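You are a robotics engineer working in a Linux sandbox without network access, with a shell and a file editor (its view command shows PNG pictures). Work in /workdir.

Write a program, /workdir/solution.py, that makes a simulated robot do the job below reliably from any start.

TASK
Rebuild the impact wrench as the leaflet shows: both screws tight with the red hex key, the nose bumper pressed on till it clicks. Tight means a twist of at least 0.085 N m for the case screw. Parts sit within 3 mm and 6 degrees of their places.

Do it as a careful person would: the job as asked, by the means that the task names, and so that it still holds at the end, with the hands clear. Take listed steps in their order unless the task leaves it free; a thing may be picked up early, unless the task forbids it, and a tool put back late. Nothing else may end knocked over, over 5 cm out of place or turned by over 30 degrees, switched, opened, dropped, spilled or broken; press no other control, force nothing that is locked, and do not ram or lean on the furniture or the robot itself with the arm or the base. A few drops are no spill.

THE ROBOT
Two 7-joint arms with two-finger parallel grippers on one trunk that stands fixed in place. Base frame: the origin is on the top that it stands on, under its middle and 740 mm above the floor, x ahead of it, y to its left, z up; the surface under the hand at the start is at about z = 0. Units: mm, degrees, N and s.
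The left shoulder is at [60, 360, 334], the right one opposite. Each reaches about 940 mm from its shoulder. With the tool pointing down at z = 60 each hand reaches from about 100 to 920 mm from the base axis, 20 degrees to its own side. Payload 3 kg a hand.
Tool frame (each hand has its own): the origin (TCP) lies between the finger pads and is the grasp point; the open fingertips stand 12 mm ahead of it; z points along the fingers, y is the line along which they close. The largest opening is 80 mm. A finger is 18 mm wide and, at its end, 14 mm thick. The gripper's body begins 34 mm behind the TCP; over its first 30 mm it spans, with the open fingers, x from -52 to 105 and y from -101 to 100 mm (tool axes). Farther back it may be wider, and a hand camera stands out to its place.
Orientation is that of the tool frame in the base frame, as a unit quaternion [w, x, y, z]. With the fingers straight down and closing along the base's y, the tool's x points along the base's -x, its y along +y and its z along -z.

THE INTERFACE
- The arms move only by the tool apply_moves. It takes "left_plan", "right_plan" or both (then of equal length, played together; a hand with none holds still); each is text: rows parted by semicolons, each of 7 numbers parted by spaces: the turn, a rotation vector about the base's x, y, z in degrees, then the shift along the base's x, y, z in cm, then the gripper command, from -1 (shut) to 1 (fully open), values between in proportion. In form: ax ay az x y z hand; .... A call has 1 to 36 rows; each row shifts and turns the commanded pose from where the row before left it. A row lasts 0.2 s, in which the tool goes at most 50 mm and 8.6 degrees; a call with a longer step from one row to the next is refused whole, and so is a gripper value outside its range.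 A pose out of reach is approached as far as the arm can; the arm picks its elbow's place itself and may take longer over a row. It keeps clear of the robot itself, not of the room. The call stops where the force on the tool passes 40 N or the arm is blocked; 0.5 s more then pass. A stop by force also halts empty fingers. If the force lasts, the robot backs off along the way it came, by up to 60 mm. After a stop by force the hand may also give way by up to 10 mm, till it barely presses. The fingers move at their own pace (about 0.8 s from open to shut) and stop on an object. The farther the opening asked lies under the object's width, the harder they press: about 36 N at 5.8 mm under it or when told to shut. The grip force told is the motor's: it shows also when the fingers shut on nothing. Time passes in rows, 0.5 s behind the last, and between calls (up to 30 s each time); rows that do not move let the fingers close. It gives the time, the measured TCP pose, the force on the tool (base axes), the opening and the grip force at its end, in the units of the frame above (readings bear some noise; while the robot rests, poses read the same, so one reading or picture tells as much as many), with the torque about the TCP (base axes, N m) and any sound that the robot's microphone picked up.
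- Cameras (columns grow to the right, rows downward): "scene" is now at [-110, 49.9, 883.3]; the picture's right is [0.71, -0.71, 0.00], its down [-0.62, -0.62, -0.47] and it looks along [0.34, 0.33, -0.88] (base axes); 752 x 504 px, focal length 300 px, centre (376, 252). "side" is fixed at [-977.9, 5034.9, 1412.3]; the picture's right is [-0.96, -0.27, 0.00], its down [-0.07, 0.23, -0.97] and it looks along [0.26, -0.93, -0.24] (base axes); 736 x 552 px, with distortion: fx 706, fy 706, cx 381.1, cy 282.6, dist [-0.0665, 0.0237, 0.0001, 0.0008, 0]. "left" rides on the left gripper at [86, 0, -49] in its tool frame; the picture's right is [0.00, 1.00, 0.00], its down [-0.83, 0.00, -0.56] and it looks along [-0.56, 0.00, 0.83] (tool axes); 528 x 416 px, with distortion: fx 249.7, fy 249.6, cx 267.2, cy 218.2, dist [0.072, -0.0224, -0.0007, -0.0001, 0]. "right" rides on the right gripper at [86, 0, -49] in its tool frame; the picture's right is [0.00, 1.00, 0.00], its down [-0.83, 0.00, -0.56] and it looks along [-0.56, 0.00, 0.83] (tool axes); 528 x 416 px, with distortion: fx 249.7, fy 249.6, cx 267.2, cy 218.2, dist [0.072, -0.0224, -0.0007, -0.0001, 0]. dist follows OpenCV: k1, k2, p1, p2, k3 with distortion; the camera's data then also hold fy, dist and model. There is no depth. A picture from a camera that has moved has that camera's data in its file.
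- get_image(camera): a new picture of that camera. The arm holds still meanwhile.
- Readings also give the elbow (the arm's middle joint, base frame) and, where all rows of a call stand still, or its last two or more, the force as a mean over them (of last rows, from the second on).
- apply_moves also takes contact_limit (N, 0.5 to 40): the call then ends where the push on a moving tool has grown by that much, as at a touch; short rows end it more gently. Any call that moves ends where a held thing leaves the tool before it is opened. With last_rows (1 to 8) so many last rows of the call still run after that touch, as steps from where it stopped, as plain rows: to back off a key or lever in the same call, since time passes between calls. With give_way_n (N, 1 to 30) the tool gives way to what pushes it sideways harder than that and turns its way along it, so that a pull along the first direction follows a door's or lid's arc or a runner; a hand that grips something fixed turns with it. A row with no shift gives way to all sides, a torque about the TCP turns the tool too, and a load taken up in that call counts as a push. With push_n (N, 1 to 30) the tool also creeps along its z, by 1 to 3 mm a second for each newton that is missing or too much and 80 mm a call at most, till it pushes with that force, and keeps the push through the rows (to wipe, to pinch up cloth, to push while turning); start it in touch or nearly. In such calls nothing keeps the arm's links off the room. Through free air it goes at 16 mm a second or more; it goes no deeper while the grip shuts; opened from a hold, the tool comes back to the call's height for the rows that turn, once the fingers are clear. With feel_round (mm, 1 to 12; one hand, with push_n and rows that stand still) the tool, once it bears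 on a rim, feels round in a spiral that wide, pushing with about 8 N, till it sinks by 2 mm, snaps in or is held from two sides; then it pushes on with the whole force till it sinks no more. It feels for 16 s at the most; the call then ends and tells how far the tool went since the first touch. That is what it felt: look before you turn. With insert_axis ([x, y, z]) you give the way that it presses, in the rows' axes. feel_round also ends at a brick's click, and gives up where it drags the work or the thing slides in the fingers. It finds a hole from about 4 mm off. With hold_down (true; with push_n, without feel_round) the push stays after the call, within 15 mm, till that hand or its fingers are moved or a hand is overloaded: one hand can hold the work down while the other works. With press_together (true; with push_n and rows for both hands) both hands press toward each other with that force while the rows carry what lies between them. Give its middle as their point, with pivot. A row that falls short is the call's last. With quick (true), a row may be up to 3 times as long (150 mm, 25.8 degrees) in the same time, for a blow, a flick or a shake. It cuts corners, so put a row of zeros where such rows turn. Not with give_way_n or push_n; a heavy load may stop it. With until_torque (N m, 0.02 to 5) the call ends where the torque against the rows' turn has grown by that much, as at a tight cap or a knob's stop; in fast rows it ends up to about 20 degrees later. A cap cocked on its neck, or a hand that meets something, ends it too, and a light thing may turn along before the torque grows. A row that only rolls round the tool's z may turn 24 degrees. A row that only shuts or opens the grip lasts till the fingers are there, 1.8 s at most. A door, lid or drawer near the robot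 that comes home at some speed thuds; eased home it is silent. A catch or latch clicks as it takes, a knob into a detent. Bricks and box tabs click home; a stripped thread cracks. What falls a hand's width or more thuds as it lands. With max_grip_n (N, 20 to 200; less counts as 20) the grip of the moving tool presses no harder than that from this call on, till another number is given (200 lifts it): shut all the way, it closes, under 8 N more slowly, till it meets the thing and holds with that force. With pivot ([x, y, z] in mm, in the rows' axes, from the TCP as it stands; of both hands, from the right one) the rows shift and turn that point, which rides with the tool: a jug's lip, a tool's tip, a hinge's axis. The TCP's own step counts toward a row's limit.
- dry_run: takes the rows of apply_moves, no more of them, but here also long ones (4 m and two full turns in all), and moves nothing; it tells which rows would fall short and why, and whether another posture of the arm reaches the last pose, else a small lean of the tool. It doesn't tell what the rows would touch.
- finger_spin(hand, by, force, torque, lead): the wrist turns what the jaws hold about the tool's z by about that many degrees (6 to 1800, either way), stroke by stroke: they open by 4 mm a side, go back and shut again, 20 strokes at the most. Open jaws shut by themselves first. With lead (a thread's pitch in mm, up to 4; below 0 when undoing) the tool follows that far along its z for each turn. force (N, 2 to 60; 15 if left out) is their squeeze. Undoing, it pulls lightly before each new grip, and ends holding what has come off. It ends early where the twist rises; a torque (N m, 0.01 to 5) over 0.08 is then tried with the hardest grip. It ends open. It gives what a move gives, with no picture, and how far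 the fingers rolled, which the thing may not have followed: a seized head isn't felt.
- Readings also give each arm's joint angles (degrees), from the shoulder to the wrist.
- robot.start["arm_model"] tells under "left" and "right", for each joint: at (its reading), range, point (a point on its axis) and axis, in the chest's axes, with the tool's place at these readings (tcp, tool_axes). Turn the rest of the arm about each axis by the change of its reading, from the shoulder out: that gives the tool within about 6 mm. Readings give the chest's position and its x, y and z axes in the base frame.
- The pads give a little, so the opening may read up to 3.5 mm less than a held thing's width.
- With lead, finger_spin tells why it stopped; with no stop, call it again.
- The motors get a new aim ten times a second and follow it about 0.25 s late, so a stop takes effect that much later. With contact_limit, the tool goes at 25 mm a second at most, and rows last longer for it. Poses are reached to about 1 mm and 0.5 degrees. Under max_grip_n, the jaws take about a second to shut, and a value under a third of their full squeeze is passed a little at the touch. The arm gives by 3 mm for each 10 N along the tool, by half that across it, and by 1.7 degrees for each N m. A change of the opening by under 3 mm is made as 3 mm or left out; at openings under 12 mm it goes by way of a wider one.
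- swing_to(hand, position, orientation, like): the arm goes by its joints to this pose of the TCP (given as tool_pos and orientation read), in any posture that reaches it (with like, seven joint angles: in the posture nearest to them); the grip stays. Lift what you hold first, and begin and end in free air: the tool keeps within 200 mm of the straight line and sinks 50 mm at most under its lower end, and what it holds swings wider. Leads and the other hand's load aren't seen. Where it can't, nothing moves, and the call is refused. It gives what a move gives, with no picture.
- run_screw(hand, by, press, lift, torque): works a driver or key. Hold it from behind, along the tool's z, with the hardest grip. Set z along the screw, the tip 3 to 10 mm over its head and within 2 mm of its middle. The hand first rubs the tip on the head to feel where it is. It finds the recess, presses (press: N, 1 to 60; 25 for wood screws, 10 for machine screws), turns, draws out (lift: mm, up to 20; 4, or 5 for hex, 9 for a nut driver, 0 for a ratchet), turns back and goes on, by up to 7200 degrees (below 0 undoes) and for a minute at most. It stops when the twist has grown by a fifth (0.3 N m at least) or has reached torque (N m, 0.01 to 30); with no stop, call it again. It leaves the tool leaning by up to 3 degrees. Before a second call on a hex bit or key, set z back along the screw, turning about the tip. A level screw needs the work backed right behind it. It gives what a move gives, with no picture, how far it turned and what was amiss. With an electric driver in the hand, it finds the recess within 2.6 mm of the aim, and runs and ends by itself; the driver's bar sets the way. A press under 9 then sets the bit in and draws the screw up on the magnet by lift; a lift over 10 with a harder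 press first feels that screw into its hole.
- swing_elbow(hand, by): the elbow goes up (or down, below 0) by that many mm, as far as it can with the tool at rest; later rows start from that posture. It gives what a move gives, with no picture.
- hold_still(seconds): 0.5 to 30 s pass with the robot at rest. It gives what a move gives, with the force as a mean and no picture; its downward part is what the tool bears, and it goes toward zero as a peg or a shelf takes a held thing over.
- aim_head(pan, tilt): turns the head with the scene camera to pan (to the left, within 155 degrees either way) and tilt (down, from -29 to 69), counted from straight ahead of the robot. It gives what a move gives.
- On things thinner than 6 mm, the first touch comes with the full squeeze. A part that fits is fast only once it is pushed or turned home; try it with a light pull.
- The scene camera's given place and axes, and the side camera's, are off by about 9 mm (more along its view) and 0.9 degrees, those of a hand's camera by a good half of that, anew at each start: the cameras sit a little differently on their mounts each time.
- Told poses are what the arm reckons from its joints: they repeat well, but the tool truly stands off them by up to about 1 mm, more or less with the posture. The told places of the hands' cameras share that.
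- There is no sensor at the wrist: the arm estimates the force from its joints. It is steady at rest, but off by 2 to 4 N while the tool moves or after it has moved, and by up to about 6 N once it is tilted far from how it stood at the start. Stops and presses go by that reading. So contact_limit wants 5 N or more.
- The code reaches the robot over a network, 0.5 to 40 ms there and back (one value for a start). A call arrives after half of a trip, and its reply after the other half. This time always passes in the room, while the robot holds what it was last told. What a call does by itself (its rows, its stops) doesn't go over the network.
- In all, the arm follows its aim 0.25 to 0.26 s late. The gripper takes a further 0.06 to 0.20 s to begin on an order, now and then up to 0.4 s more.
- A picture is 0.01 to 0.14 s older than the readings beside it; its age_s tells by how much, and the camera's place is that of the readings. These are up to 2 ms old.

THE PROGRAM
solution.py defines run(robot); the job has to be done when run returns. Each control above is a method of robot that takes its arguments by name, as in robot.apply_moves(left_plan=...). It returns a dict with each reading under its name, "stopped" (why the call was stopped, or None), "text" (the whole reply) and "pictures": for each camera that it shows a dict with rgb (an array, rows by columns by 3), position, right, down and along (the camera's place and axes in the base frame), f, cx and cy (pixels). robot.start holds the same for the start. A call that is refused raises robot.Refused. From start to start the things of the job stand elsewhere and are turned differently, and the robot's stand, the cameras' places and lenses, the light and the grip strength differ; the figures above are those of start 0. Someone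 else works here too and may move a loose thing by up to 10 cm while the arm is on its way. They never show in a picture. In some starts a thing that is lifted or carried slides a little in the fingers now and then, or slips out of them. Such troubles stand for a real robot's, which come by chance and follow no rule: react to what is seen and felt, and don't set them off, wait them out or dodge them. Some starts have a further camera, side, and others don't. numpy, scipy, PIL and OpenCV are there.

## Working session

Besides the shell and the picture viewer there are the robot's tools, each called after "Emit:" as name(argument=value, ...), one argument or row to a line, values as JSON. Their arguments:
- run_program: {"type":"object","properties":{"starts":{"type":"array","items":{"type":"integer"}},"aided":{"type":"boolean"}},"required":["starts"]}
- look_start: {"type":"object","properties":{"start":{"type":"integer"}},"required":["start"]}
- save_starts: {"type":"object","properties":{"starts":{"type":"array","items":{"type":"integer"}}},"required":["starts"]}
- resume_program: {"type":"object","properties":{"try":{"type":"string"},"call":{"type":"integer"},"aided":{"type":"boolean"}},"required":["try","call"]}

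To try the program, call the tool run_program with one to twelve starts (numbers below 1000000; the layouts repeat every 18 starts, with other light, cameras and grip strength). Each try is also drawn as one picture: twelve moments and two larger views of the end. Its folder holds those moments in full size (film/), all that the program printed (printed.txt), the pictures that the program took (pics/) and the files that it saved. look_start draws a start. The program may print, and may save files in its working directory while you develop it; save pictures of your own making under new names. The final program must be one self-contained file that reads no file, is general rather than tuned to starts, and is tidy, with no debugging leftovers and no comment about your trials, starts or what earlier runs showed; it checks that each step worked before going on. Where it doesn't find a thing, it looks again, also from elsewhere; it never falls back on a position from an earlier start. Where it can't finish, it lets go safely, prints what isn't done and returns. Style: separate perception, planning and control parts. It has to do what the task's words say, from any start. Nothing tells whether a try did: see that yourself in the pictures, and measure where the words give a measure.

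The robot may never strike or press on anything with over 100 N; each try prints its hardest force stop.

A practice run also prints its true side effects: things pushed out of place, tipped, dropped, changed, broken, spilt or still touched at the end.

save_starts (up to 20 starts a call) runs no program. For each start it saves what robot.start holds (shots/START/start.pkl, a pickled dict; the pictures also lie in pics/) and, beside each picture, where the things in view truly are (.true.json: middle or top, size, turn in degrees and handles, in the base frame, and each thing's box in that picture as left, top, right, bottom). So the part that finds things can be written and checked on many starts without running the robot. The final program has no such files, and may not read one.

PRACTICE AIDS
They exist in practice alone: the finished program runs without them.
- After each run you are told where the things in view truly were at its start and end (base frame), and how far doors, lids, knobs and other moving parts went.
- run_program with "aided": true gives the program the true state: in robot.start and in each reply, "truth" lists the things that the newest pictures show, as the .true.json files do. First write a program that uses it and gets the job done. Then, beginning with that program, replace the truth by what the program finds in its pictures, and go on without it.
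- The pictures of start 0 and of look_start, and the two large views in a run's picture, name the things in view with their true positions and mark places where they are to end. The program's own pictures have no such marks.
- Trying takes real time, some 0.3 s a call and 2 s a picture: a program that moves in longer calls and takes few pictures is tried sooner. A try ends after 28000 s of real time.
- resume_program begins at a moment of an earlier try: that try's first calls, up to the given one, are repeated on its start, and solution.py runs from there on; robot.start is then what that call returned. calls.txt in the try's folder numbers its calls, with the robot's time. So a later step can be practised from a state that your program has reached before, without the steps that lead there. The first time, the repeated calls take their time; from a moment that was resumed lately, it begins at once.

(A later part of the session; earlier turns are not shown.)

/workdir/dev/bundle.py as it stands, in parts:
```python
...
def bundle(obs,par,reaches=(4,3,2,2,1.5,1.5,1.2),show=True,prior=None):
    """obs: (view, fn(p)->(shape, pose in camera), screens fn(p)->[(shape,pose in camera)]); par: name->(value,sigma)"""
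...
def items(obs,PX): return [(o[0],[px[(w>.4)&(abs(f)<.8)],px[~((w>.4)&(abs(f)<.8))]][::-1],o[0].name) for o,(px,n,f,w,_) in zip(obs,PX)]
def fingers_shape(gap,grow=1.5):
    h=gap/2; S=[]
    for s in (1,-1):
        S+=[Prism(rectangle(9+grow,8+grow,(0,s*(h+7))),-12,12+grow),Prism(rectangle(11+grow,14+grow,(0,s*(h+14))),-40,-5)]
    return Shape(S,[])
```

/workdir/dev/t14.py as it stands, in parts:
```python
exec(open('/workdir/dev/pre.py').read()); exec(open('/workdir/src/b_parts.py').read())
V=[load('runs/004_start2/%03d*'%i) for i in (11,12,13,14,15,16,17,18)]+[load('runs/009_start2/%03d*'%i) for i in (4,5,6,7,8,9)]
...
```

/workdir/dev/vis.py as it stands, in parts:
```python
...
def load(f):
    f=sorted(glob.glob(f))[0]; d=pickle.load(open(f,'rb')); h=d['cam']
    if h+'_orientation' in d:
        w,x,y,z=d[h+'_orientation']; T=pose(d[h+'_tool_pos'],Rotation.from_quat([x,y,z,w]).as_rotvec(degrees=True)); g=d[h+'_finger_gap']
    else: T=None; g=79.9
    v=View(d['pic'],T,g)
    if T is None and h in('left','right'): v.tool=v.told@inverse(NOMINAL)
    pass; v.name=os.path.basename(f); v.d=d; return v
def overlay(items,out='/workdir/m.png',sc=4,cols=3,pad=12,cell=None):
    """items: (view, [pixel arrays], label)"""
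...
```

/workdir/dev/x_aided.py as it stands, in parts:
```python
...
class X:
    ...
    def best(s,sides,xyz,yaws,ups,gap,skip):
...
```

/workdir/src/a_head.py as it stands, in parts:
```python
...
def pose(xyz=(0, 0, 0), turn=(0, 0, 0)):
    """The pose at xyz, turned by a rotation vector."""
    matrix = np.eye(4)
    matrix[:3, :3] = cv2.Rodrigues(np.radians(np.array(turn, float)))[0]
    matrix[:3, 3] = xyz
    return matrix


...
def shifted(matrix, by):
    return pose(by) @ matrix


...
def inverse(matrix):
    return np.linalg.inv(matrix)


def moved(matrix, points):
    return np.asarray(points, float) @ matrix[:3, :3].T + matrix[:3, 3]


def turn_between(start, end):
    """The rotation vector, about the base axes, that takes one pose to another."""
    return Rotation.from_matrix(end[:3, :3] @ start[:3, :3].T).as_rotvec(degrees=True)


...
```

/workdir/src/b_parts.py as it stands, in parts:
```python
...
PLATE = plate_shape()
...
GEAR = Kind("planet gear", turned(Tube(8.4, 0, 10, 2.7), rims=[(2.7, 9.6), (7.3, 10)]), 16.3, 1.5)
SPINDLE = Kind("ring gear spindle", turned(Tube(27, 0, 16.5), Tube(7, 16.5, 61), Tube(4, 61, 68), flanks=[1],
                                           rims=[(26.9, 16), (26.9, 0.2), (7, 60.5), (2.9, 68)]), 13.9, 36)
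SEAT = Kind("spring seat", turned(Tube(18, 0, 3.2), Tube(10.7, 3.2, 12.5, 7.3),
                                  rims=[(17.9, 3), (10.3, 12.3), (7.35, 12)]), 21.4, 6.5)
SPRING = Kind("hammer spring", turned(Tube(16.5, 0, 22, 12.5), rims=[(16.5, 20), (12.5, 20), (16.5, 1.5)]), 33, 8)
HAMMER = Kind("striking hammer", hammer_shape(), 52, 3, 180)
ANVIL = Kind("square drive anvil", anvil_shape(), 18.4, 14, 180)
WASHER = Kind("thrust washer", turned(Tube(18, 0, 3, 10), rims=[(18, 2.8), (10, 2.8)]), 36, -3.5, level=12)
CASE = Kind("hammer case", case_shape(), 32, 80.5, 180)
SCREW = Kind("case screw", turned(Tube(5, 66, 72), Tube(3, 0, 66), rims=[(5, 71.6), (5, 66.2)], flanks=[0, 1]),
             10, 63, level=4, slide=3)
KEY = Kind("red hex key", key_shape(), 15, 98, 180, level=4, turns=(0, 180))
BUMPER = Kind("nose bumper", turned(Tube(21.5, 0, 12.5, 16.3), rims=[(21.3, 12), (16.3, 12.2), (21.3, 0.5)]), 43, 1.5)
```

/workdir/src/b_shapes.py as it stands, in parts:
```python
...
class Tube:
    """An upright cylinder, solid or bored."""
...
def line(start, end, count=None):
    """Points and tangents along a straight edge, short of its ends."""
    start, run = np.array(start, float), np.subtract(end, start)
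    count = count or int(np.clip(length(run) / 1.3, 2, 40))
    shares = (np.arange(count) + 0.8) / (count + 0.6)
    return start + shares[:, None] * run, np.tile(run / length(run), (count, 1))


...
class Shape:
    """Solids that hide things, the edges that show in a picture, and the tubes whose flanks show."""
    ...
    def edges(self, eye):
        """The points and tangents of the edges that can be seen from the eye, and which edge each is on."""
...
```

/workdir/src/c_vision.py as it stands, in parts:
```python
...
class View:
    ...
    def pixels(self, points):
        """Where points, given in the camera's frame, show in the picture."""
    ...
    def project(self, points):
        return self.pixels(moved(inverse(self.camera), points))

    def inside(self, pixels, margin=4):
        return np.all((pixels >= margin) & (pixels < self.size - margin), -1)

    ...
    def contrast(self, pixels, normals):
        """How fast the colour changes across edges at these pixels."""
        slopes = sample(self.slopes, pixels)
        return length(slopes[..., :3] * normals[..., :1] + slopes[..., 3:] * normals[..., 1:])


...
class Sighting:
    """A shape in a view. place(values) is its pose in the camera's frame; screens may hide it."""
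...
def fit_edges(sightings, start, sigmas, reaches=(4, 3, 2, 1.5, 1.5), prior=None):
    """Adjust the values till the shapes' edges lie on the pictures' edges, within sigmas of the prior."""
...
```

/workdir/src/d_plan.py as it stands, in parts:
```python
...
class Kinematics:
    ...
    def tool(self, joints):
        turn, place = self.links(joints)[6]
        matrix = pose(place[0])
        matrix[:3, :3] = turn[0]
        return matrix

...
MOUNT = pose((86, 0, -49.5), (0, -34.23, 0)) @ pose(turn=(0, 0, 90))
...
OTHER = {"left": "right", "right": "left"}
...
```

View /workdir/m.png

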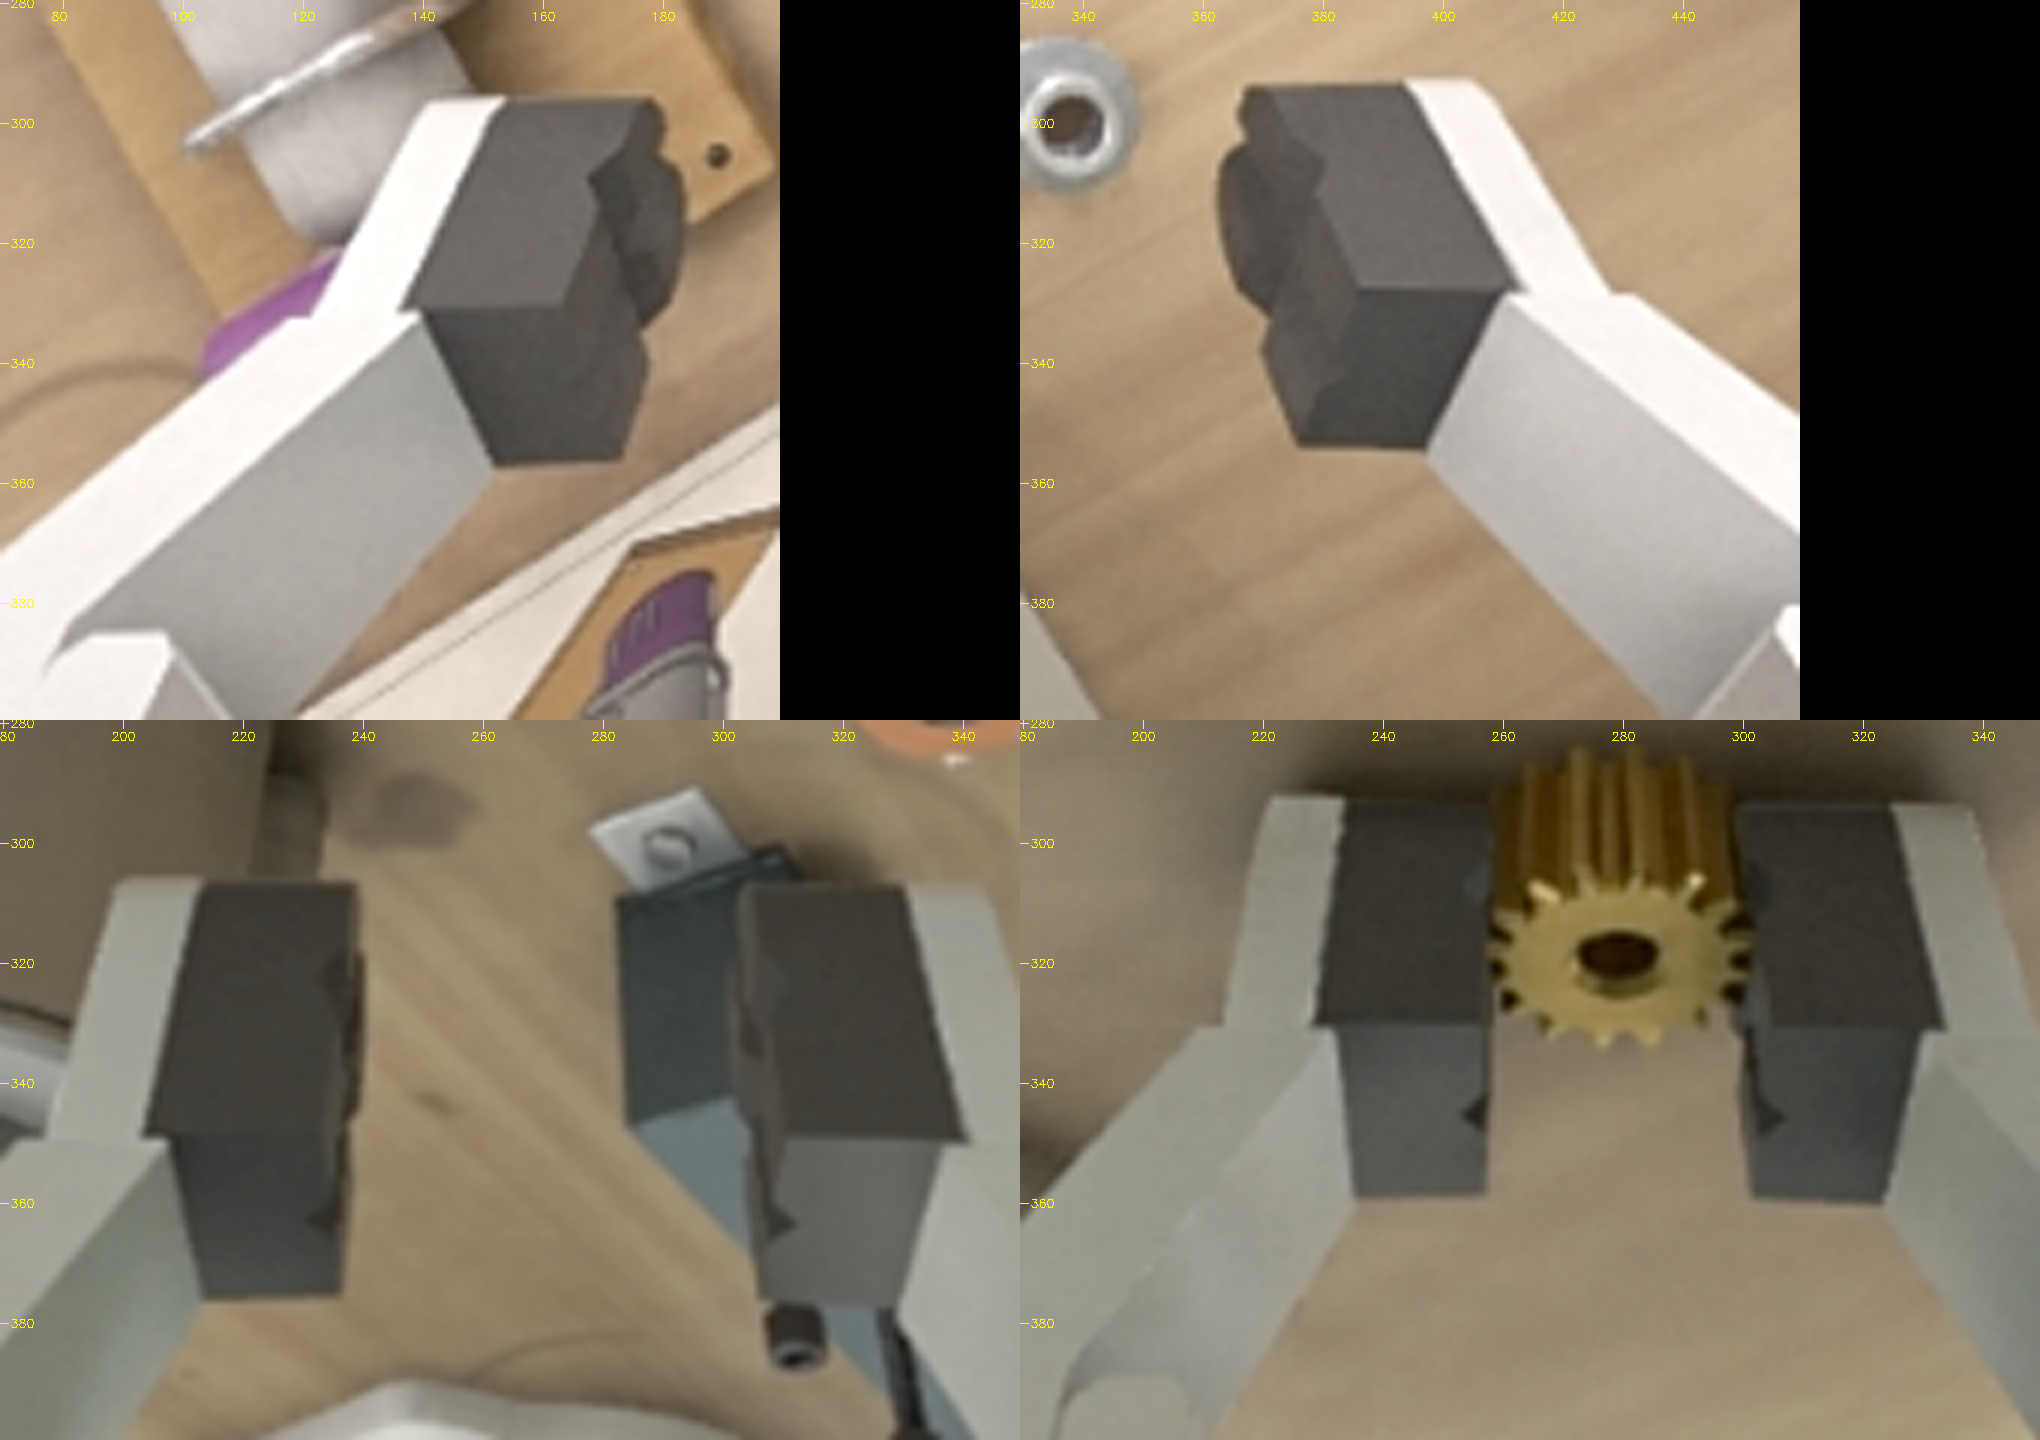

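```bash
cd /workdir; cat > dev/pre.py <<'E'
for f in ('src/a_head.py','src/b_shapes.py','src/b_parts.py','src/c_vision.py','src/d_plan.py','dev/vis.py','dev/bundle.py'): exec(open('/workdir/'+f).read())
KINDS={k.name:k for k in (GEAR,SPINDLE,SEAT,SPRING,HAMMER,ANVIL,WASHER,CASE,SCREW,KEY,BUMPER)}
E
cat > dev/t18.py <<'E'
exec(open('/workdir/dev/pre.py').read())
for s in range(29,36):
    for f in (glob.glob('/workdir/runs/024_start%d/0004*'%s)[0],sorted(glob.glob('/workdir/runs/024_start%d/*survey*'%s))[-1]):
        v=load(f); print(s,v.d['cam'],v.focal,v.centre,v.dist,v.size,(inverse(MOUNT)@inverse(v.tool)@v.told)[:3,3],turn_between(MOUNT,inverse(v.tool)@v.told))
def pads(gap,p):
    h=gap/2; E=[]
    for s in (1,-1):
        P=lambda x,y,z:(x,s*(h+y),z)
        E+=[line(P(p.px,1.5,p.zt),P(p.px,11,p.zt),9),line(P(p.px,p.t,p.zt-1),P(p.px,p.t,p.zb+1),12),line(P(p.px-2,p.t2,p.zb),P(-p.px+1,p.t2,p.zb),12),line(P(-p.px,1,p.zb),P(-p.px,p.t2-.5,p.zb),8),line(P(p.px,1,p.zb),P(p.px,p.t2-.5,p.zb),6)]
    S=Shape([Tube(.1,-100,-99)],E); return S
p=P(px=9,zt=12,zb=-4,t=9,t2=8)
it=[]
for s in range(29,35):
    v=load('/workdir/runs/024_start%d/0004*'%s); T=inverse(v.told)@v.tool
    S=Sighting(v,pads(v.gap,p),lambda x:T); pts,px,n,own=S.edges([]); g=np.arange(-10,10.1,.7); sh=np.stack(np.meshgrid(g,g,g),-1).reshape(-1,3)
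    sc=np.minimum(v.contrast(v.pixels(moved(T,pts)+sh[:,None]),n),15).mean(1); b=sh[sc.argmax()]; print(b,sc.max())
    it.append((v,[v.pixels(moved(T,pts)+b)],str(s)))
overlay(it,sc=3,cols=2)
E
python3 dev/t18.py
```

```text
29 left [249.7 249.6] [267.2 218.2] [ 0.07 -0.02 -0.   -0.    0.  ] [528 416] [-0.11 -0.28  0.67] [ 0.07  0.   -0.1 ]
29 left [249.7 249.6] [267.2 218.2] [ 0.07 -0.02 -0.   -0.    0.  ] [528 416] [ 0.13 -0.03  1.22] [0.08 0.04 0.06]
30 left [249.7 249.6] [267.2 218.2] [ 0.07 -0.02 -0.   -0.    0.  ] [528 416] [-0.05 -0.16 -0.53] [-0.08  0.09  0.1 ]
30 left [249.7 249.6] [267.2 218.2] [ 0.07 -0.02 -0.   -0.    0.  ] [528 416] [ 0.25  0.05 -0.33] [-0.05 -0.02  0.07]
31 left [249.7 249.6] [267.2 218.2] [ 0.07 -0.02 -0.   -0.    0.  ] [528 416] [ 0.36 -0.1  -0.46] [ 0.01  0.05 -0.  ]
31 right [249.7 249.6] [267.2 218.2] [ 0.07 -0.02 -0.   -0.    0.  ] [528 416] [0.41 0.1  0.7 ] [-0.01  0.08  0.06]
32 left [249.7 249.6] [267.2 218.2] [ 0.07 -0.02 -0.   -0.    0.  ] [528 416] [ 0.12 -0.18 -0.45] [0.04 0.03 0.04]
32 left [249.7 249.6] [267.2 218.2] [ 0.07 -0.02 -0.   -0.    0.  ] [528 416] [0.03 0.19 0.  ] [ 0.04 -0.01  0.07]
33 left [249.7 249.6] [267.2 218.2] [ 0.07 -0.02 -0.   -0.    0.  ] [528 416] [-0.07 -0.   -0.02] [-0.01  0.07 -0.02]
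33 right [249.7 249.6] [267.2 218.2] [ 0.07 -0.02 -0.   -0.    0.  ] [528 416] [ 0.21 -0.4   0.41] [ 0.   -0.01  0.06]Traceback (most recent call last):
  File "/workdir/dev/t18.py", line 3, in <module>
    for f in (glob.glob('/workdir/runs/024_start%d/0004*'%s)[0],sorted(glob.glob('/workdir/runs/024_start%d/*survey*'%s))[-1]):
              ~~~~~~~~~~~~~~~~~~~~~~~~~~~~~~~~~~~~~~~~~~~~~~^^^
IndexError: list index out of range
```

View /workdir/m.png

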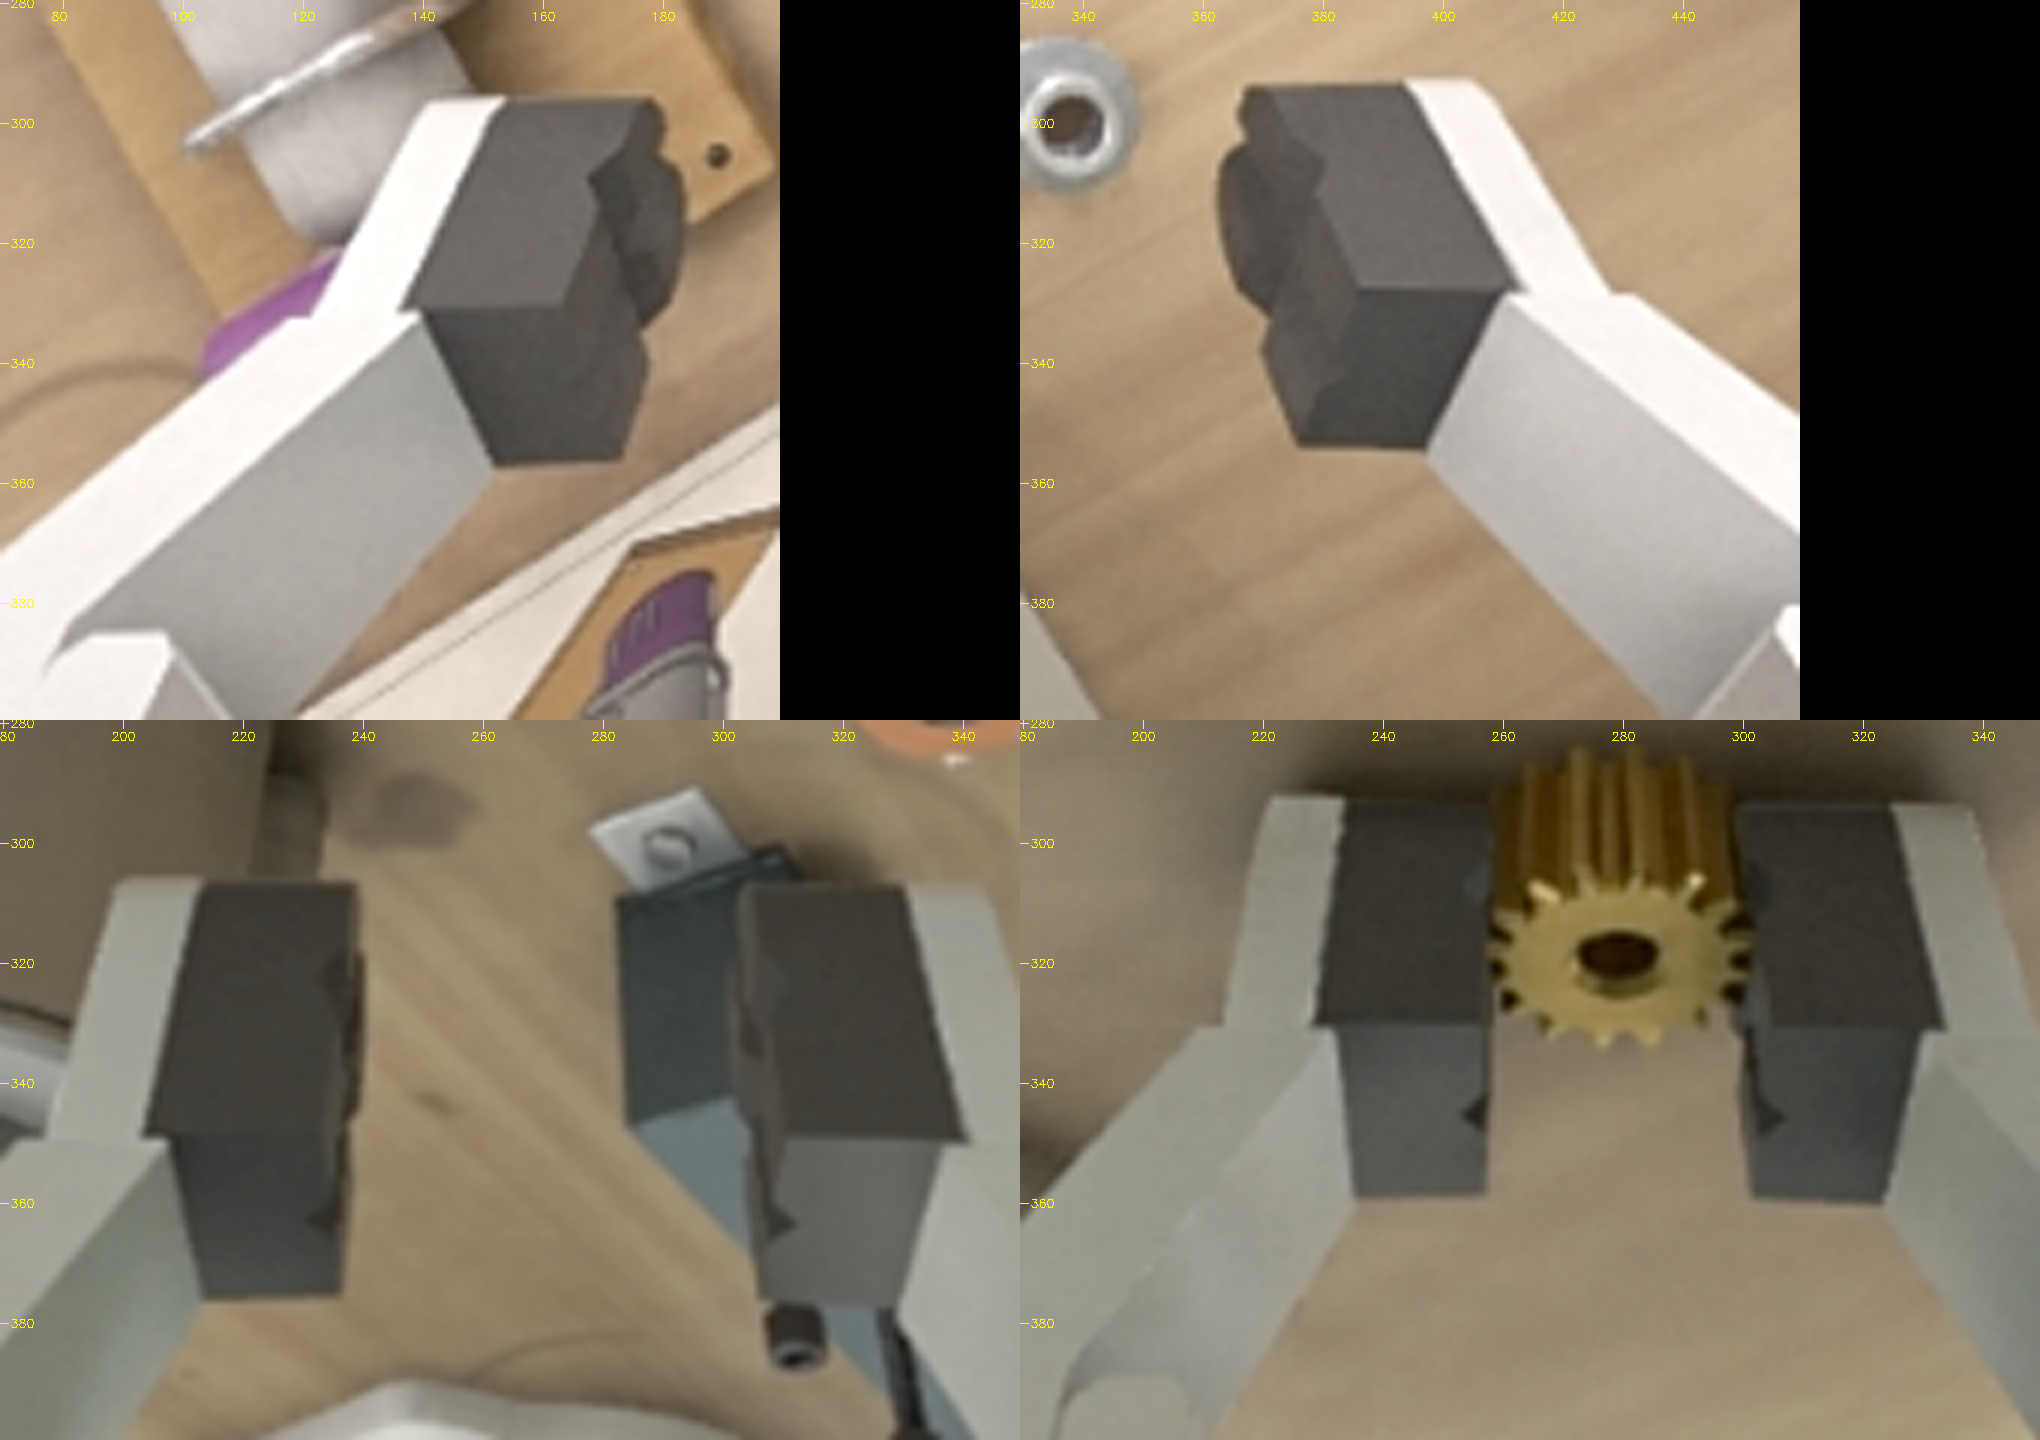

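```bash
cd /workdir; python3 - <<'E'
s=open('dev/t18.py').read()
a=s.index('for s in range(29,36)'); b=s.index('def pads')
s=s[:a]+'''for tag in ('survey','find','in_hand','aim'):
    D=[]
    for f in glob.glob('/workdir/runs/024_start3[01]/*_%s*.pkl'%tag):
        v=load(f); M=inverse(v.tool)@v.told; D.append(np.r_[M[:3,3],turn_between(MOUNT,M)])
    print(tag,len(D),np.mean(D,0),np.std(D,0))
'''+s[b:].replace("0004*'%s","*survey*'%s")
open('dev/t18.py','w').write(s)
E
python3 dev/t18.py
```

```text
survey 27 [ 86.1    0.17 -49.39  -0.03   0.01   0.04] [0.29 0.2  0.39 0.06 0.05 0.05]
find 83 [ 86.     0.02 -49.22  -0.01   0.01   0.04] [0.27 0.27 0.44 0.05 0.05 0.05]
in_hand 28 [ 86.01  -0.08 -49.29   0.     0.01   0.03] [0.31 0.23 0.38 0.05 0.05 0.06]
aim 80 [ 85.94   0.07 -49.38  -0.01   0.01   0.03] [0.25 0.27 0.45 0.05 0.05 0.07]
[2.6 0.5 9.6] 11.444285394320145
[ 4.7  3.3 -7.9] 11.06194285873705
[-2.3  4.7 -7.9] 13.910339297958984
[ 1.9  2.6 -2.3] 12.174606391216388
[-3.   3.3  2.6] 14.056187356429312
[-3.7  1.2  5.4] 14.383185105835697
```

View /workdir/m.png

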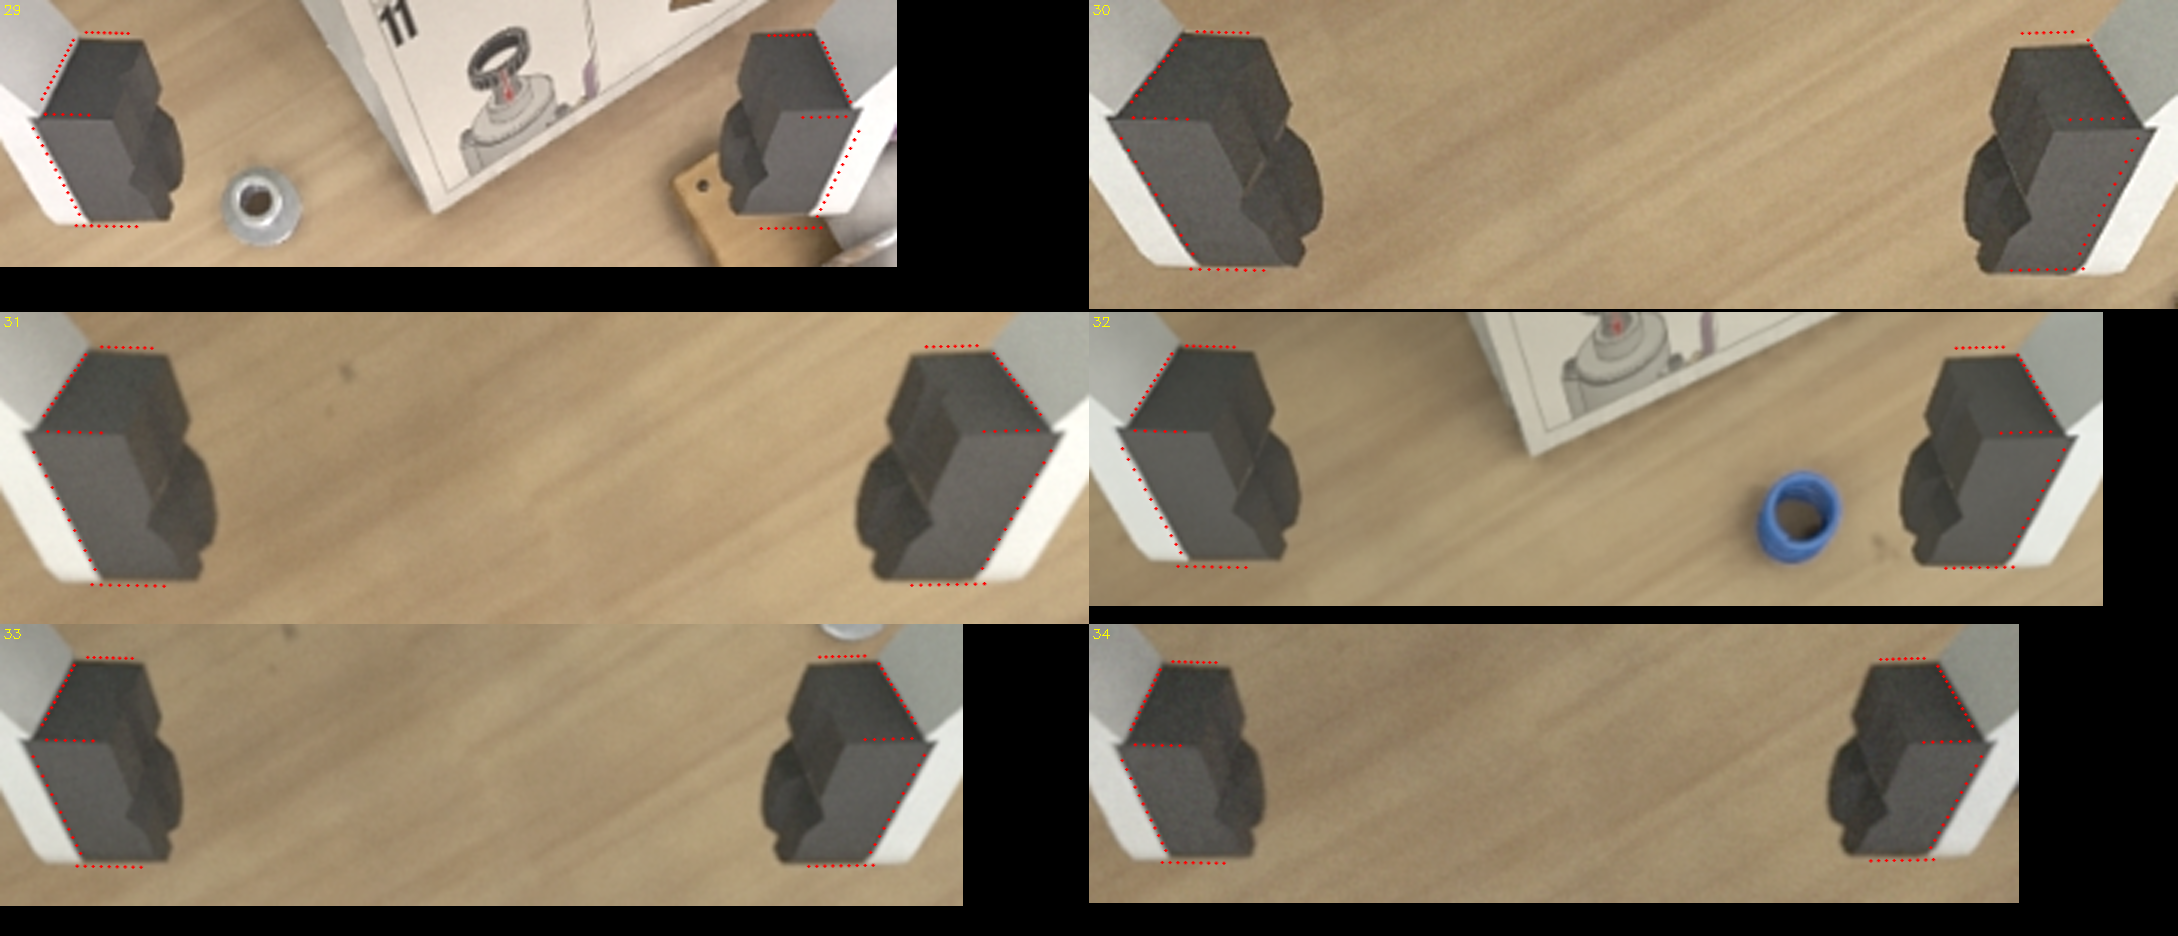

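```bash
cd /workdir; cat > dev/t19.py <<'E'
exec(open('/workdir/dev/pre.py').read())
MOUNT=pose((86,0,-49.3),(0,-34.23,0))@pose(turn=(0,0,90))
def pads(gap,p):
    h=gap/2; E=[]
    for s in (1,-1):
        P=lambda x,y,z:(x,s*(h+y),z)
        E+=[line(P(p.px,2.5,p.zt),P(p.px,9,p.zt),9),line(P(p.px,p.t,p.zt-1),P(p.px,p.t,p.zb+1),12),line(P(p.px-2,p.t2,p.zb),P(-p.px+1,p.t2,p.zb),12),line(P(-p.px,1.5,p.zb),P(-p.px,p.t2-.5,p.zb),8)]
    return Shape([Tube(.1,-100,-99)],E)
p0=P(px=8.75,zt=11.5,zb=-4,t=9,t2=8)
par={k:(v,1) for k,v in p0.items()}; obs=[]; groups={}
for s in range(29,36):
    V=[load(f) for f in sorted(glob.glob('/workdir/runs/024_start%d/*.pkl'%s))[:24]]
    for side in OTHER:
        S=[v for v in V if v.d['cam']==side and 'survey' in v.name]; A=[v for v in V if v.d['cam']==side and ('aim_gear' in v.name)]
        k='%d%s'%(s,side[0]); T=inverse(MOUNT); sh0=pads(S[0].gap,p0); best=None
        for roll in (-1,0,1):
            T=pose(turn=(0,0,roll))@inverse(MOUNT); pts,px,n,own=Sighting(S[0],sh0,lambda x:T).edges([]); g=np.arange(-10,10.1,.7); sh=np.stack(np.meshgrid(g,g,np.arange(-16,16,1.)),-1).reshape(-1,3)
            sc=np.minimum(S[0].contrast(S[0].pixels(moved(T,pts)+sh[:,None]),n),15).mean(1)
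            if best is None or sc.max()>best[0]: best=(sc.max(),inverse(pose(sh[sc.argmax()],(0,0,roll))))
        M=best[1]; x=np.r_[M[:3,3],turn_between(np.eye(4),M)]
        fix=lambda x:pose(x[:3],x[3:6])
        f=fit_edges([Sighting(v,pads(v.gap,p0),lambda x:inverse(MOUNT@fix(x))) for v in S],x,[5,5,5,.5,.5,.5],prior=np.zeros(6)); x=f.values
        C=V[0].d['plate']; seen=[v for v in S if v.inside(v.project(C[None,:3,3]),50).all()]+A
        # rotate about the fingers till the plate fits
        c=inverse(MOUNT)[:3,3]; best=None
        for a in np.arange(-1.5,1.6,.25):
            for b in np.arange(-1.5,1.6,.25):
                M=pose(c)@pose(turn=(a,b,0))@pose(-c)@fix(x); tot=0
                M=fix(x)@pose(moved(inverse(fix(x)),c))@pose(turn=(a,b,0))@pose(-moved(inverse(fix(x)),c))
                for v in seen[:3]:
                    pts,px,n,own=Sighting(v,PLATE,lambda _:inverse(v.told@M)@C).edges([]); tot+=np.minimum(v.contrast(px,n),15).sum()
                if best is None or tot>best[0]: best=(tot,M)
        M=best[1]; x=np.r_[M[:3,3],turn_between(np.eye(4),M)]
        for i,a in enumerate('xyzabc'): par[k+a]=(x[i],(5,.6)[i//3])
        for a in 'XYZ': par[k+a]=(0,.4)
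        mount=lambda p,k=k:pose([p[k+a] for a in 'xyz'],[p[k+a] for a in 'abc'])
        for v in S[:2]+A[:1]: obs.append((v,lambda p,v=v,mount=mount:(pads(v.gap,p),inverse(MOUNT@mount(p))),None)) if v.gap>70 else 0
        for v in seen:
            v.name=k+v.name[:4]; obs.append((v,lambda p,v=v,k=k,mount=mount,C=C:(PLATE,inverse(v.told@mount(p))@shifted(C,[p[k+a] for a in 'XYZ'])),lambda p,v=v,mount=mount:[(fingers_shape(v.gap),inverse(MOUNT@mount(p)))]))
        groups[k]=len(seen)
p,PX=bundle(obs,par,show=False,prior={k:0 for k in par if k[0].isdigit()})
print({k:round(p[k],2) for k in p0})
for k in groups: print(k,groups[k],np.array([p[k+a] for a in 'xyzabcXYZ']))
print(np.mean([[p[k+a] for a in 'xyzabcXYZ'] for k in groups],0))
print('match',[round(float((w*np.exp(-o**2)).mean()),2) for _,_,o,w,_ in PX])
pickle.dump({k:np.array([p[k+a] for a in 'xyzabc']) for k in groups},open('/workdir/dev/mounts.pkl','wb'))
overlay(items(obs,PX)[:16],cell=380,cols=5)
E
time python3 dev/t19.py
```

```text
{'px': np.float64(8.14), 'zt': np.float64(9.92), 'zb': np.float64(-6.0), 't': np.float64(9.7), 't2': np.float64(8.08)}
29l 4 [ -2.67  -0.08 -12.86   0.37   0.04   0.64   0.28  -0.72   0.11]
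29r 4 [-1.09 -3.38  5.92 -0.58 -0.19  0.28  0.08 -0.26 -0.09]
30l 2 [-4.28 -1.69  6.44 -0.17 -0.29 -0.28  0.39 -0.92  0.29]
30r 5 [-3.9   2.92 -3.97  0.37 -0.32 -0.33 -0.49 -0.07 -0.3 ]
31l 3 [ 2.8  -3.65  5.81 -0.11 -0.05 -0.02 -0.09 -0.06 -0.01]
31r 6 [ 1.67 -0.16 -0.44 -0.46 -0.06 -0.3   0.33  0.    0.14]
32l 3 [-1.6  -1.66  0.01 -0.11 -0.12 -0.38 -0.18 -0.18  0.61]
32r 6 [ 2.66  1.54  1.26  0.01 -0.27 -0.23  0.53  0.15  0.23]
33l 3 [ 2.44 -1.45 -4.13  0.21  0.17 -0.16 -0.62  0.79 -0.03]
33r 6 [-4.84  1.3  -2.06 -0.09 -0.32  0.57 -0.37 -0.02 -0.03]
34l 3 [ 4.13 -0.25 -6.82 -0.11 -0.06  0.16  0.29  0.29  0.29]
34r 6 [ 0.68  1.05 -0.78  0.05 -0.    0.09 -0.03  0.66  0.18]
35l 3 [-5.13 -0.43 10.01  0.1   0.67 -0.52 -0.27  0.15  0.04]
35r 6 [-0.56  5.05 -2.38 -0.05 -0.48 -0.05 -0.21 -0.47 -0.22]
[-0.69 -0.06 -0.29 -0.04 -0.09 -0.04 -0.03 -0.05  0.09]
match [0.68, 0.69, 0.89, 0.72, 0.68, 0.77, 0.93, 0.93, 0.77, 0.8, 0.87, 0.83, 0.96, 0.96, 0.9, 0.75, 0.75, 0.74, 0.93, 0.75, 0.87, 0.67, 0.56, 0.93, 0.94, 0.86, 0.64, 0.92, 0.97, 0.96, 0.87, 0.68, 0.66, 0.74, 0.62, 0.49, 0.97, 0.98, 0.93, 0.76, 0.78, 0.96, 0.96, 0.9, 0.68, 0.74, 0.74, 0.75, 0.63, 0.95, 0.93, 0.87, 0.71, 0.89, 0.96, 0.97, 0.88, 0.81, 0.69, 0.74, 0.7, 0.59, 0.94, 0.94, 0.86, 0.65, 0.91, 0.88, 0.86, 0.9, 0.8, 0.74, 0.73, 0.68, 0.66, 0.94, 0.95, 0.87, 0.69, 0.94, 0.96, 0.97, 0.88, 0.84, 0.79, 0.78, 0.69, 0.73]
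real	0m34.527s
user	0m30.513s
sys	0m4.919s
```

View /workdir/m.png

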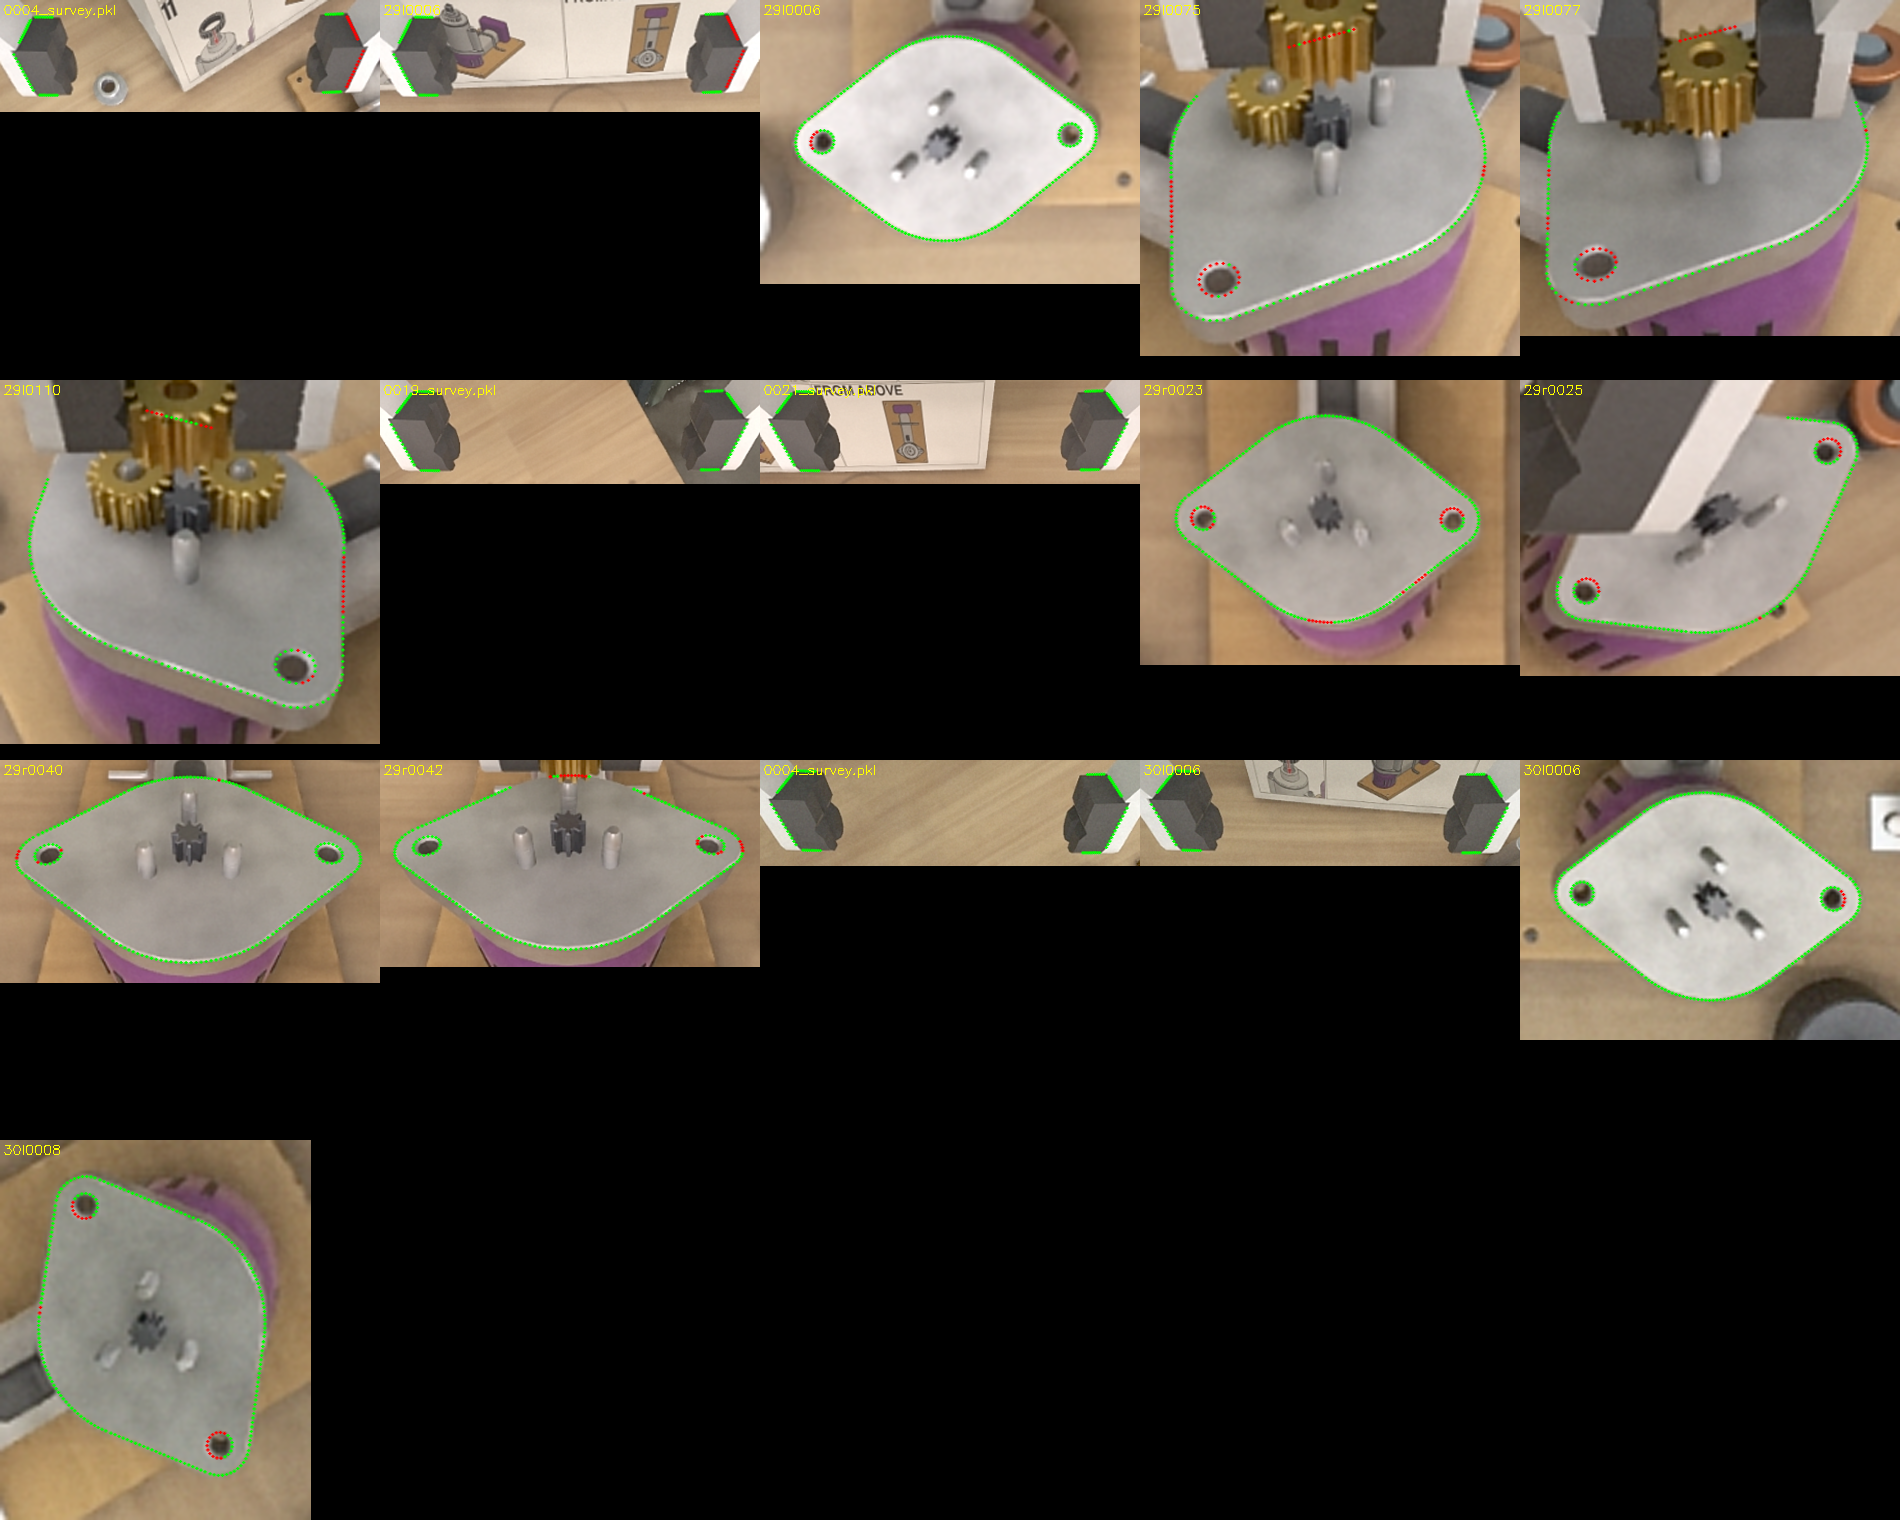

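```bash
cd /workdir; cat > dev/t20.py <<'E'
exec(open('/workdir/dev/pre.py').read())
MOUNT=pose((86,0,-49.3),(0,-34.23,0))@pose(turn=(0,0,90)); M=pickle.load(open('/workdir/dev/mounts.pkl','rb'))
D=[]
for s in range(30,36):
    V=[load(f) for f in sorted(glob.glob('/workdir/runs/024_start%d/*aim_gear.pkl'%s))]; R=[]
    for v in V:
        x=M['%d%s'%(s,v.d['cam'][0])]; fix=pose(x[:3],x[3:]); v.camera=v.told@fix; C=v.d['plate']
        f=fit_edges([Sighting(v,PLATE,lambda x:inverse(v.camera)@shifted(C,x),[(fingers_shape(v.gap),v.told@inverse(MOUNT))])],[0,0,0],[2,2,2])
        R.append(np.r_[f.values,(v.tool@MOUNT@inverse(v.told)@shifted(C,f.values)-C)[:3,3]])
    R=np.array(R); D+=list(R[1::2]-R[::2]); print(s,[v.d['cam'][0] for v in V[::2]],R[1::2,:3].ravel())
print(np.mean(D,0),np.std(D,0))
E
time python3 dev/t20.py
```

```text
30 ['r', 'r', 'r'] [-0.63  0.03 -0.16 -0.32 -0.23 -0.72  0.19  0.72 -0.53]
31 ['r', 'r', 'r'] [ 0.04 -0.01  0.21  0.16  0.02 -0.19  0.03 -0.36  0.12]
32 ['r', 'r', 'l'] [0.24 0.08 0.48 0.62 0.33 0.06 0.02 0.15 0.64]
33 ['r', 'r', 'r'] [ 0.   -0.13  0.3  -0.54  0.11 -0.34 -0.64 -0.51 -0.28]
34 ['r', 'r', 'r'] [-0.21  0.53  0.36 -0.12  0.85 -0.05 -0.18  0.28  0.54]
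35 ['r', 'r', 'r'] [-0.19 -0.47 -0.08 -0.47 -0.41 -0.69  0.21  0.06  0.02]
[ 0.02  0.11 -0.09  0.08  0.03  0.01] [0.29 0.32 0.21 0.32 0.3  0.23]
real	0m1.658s
user	0m1.616s
sys	0m0.176s
```

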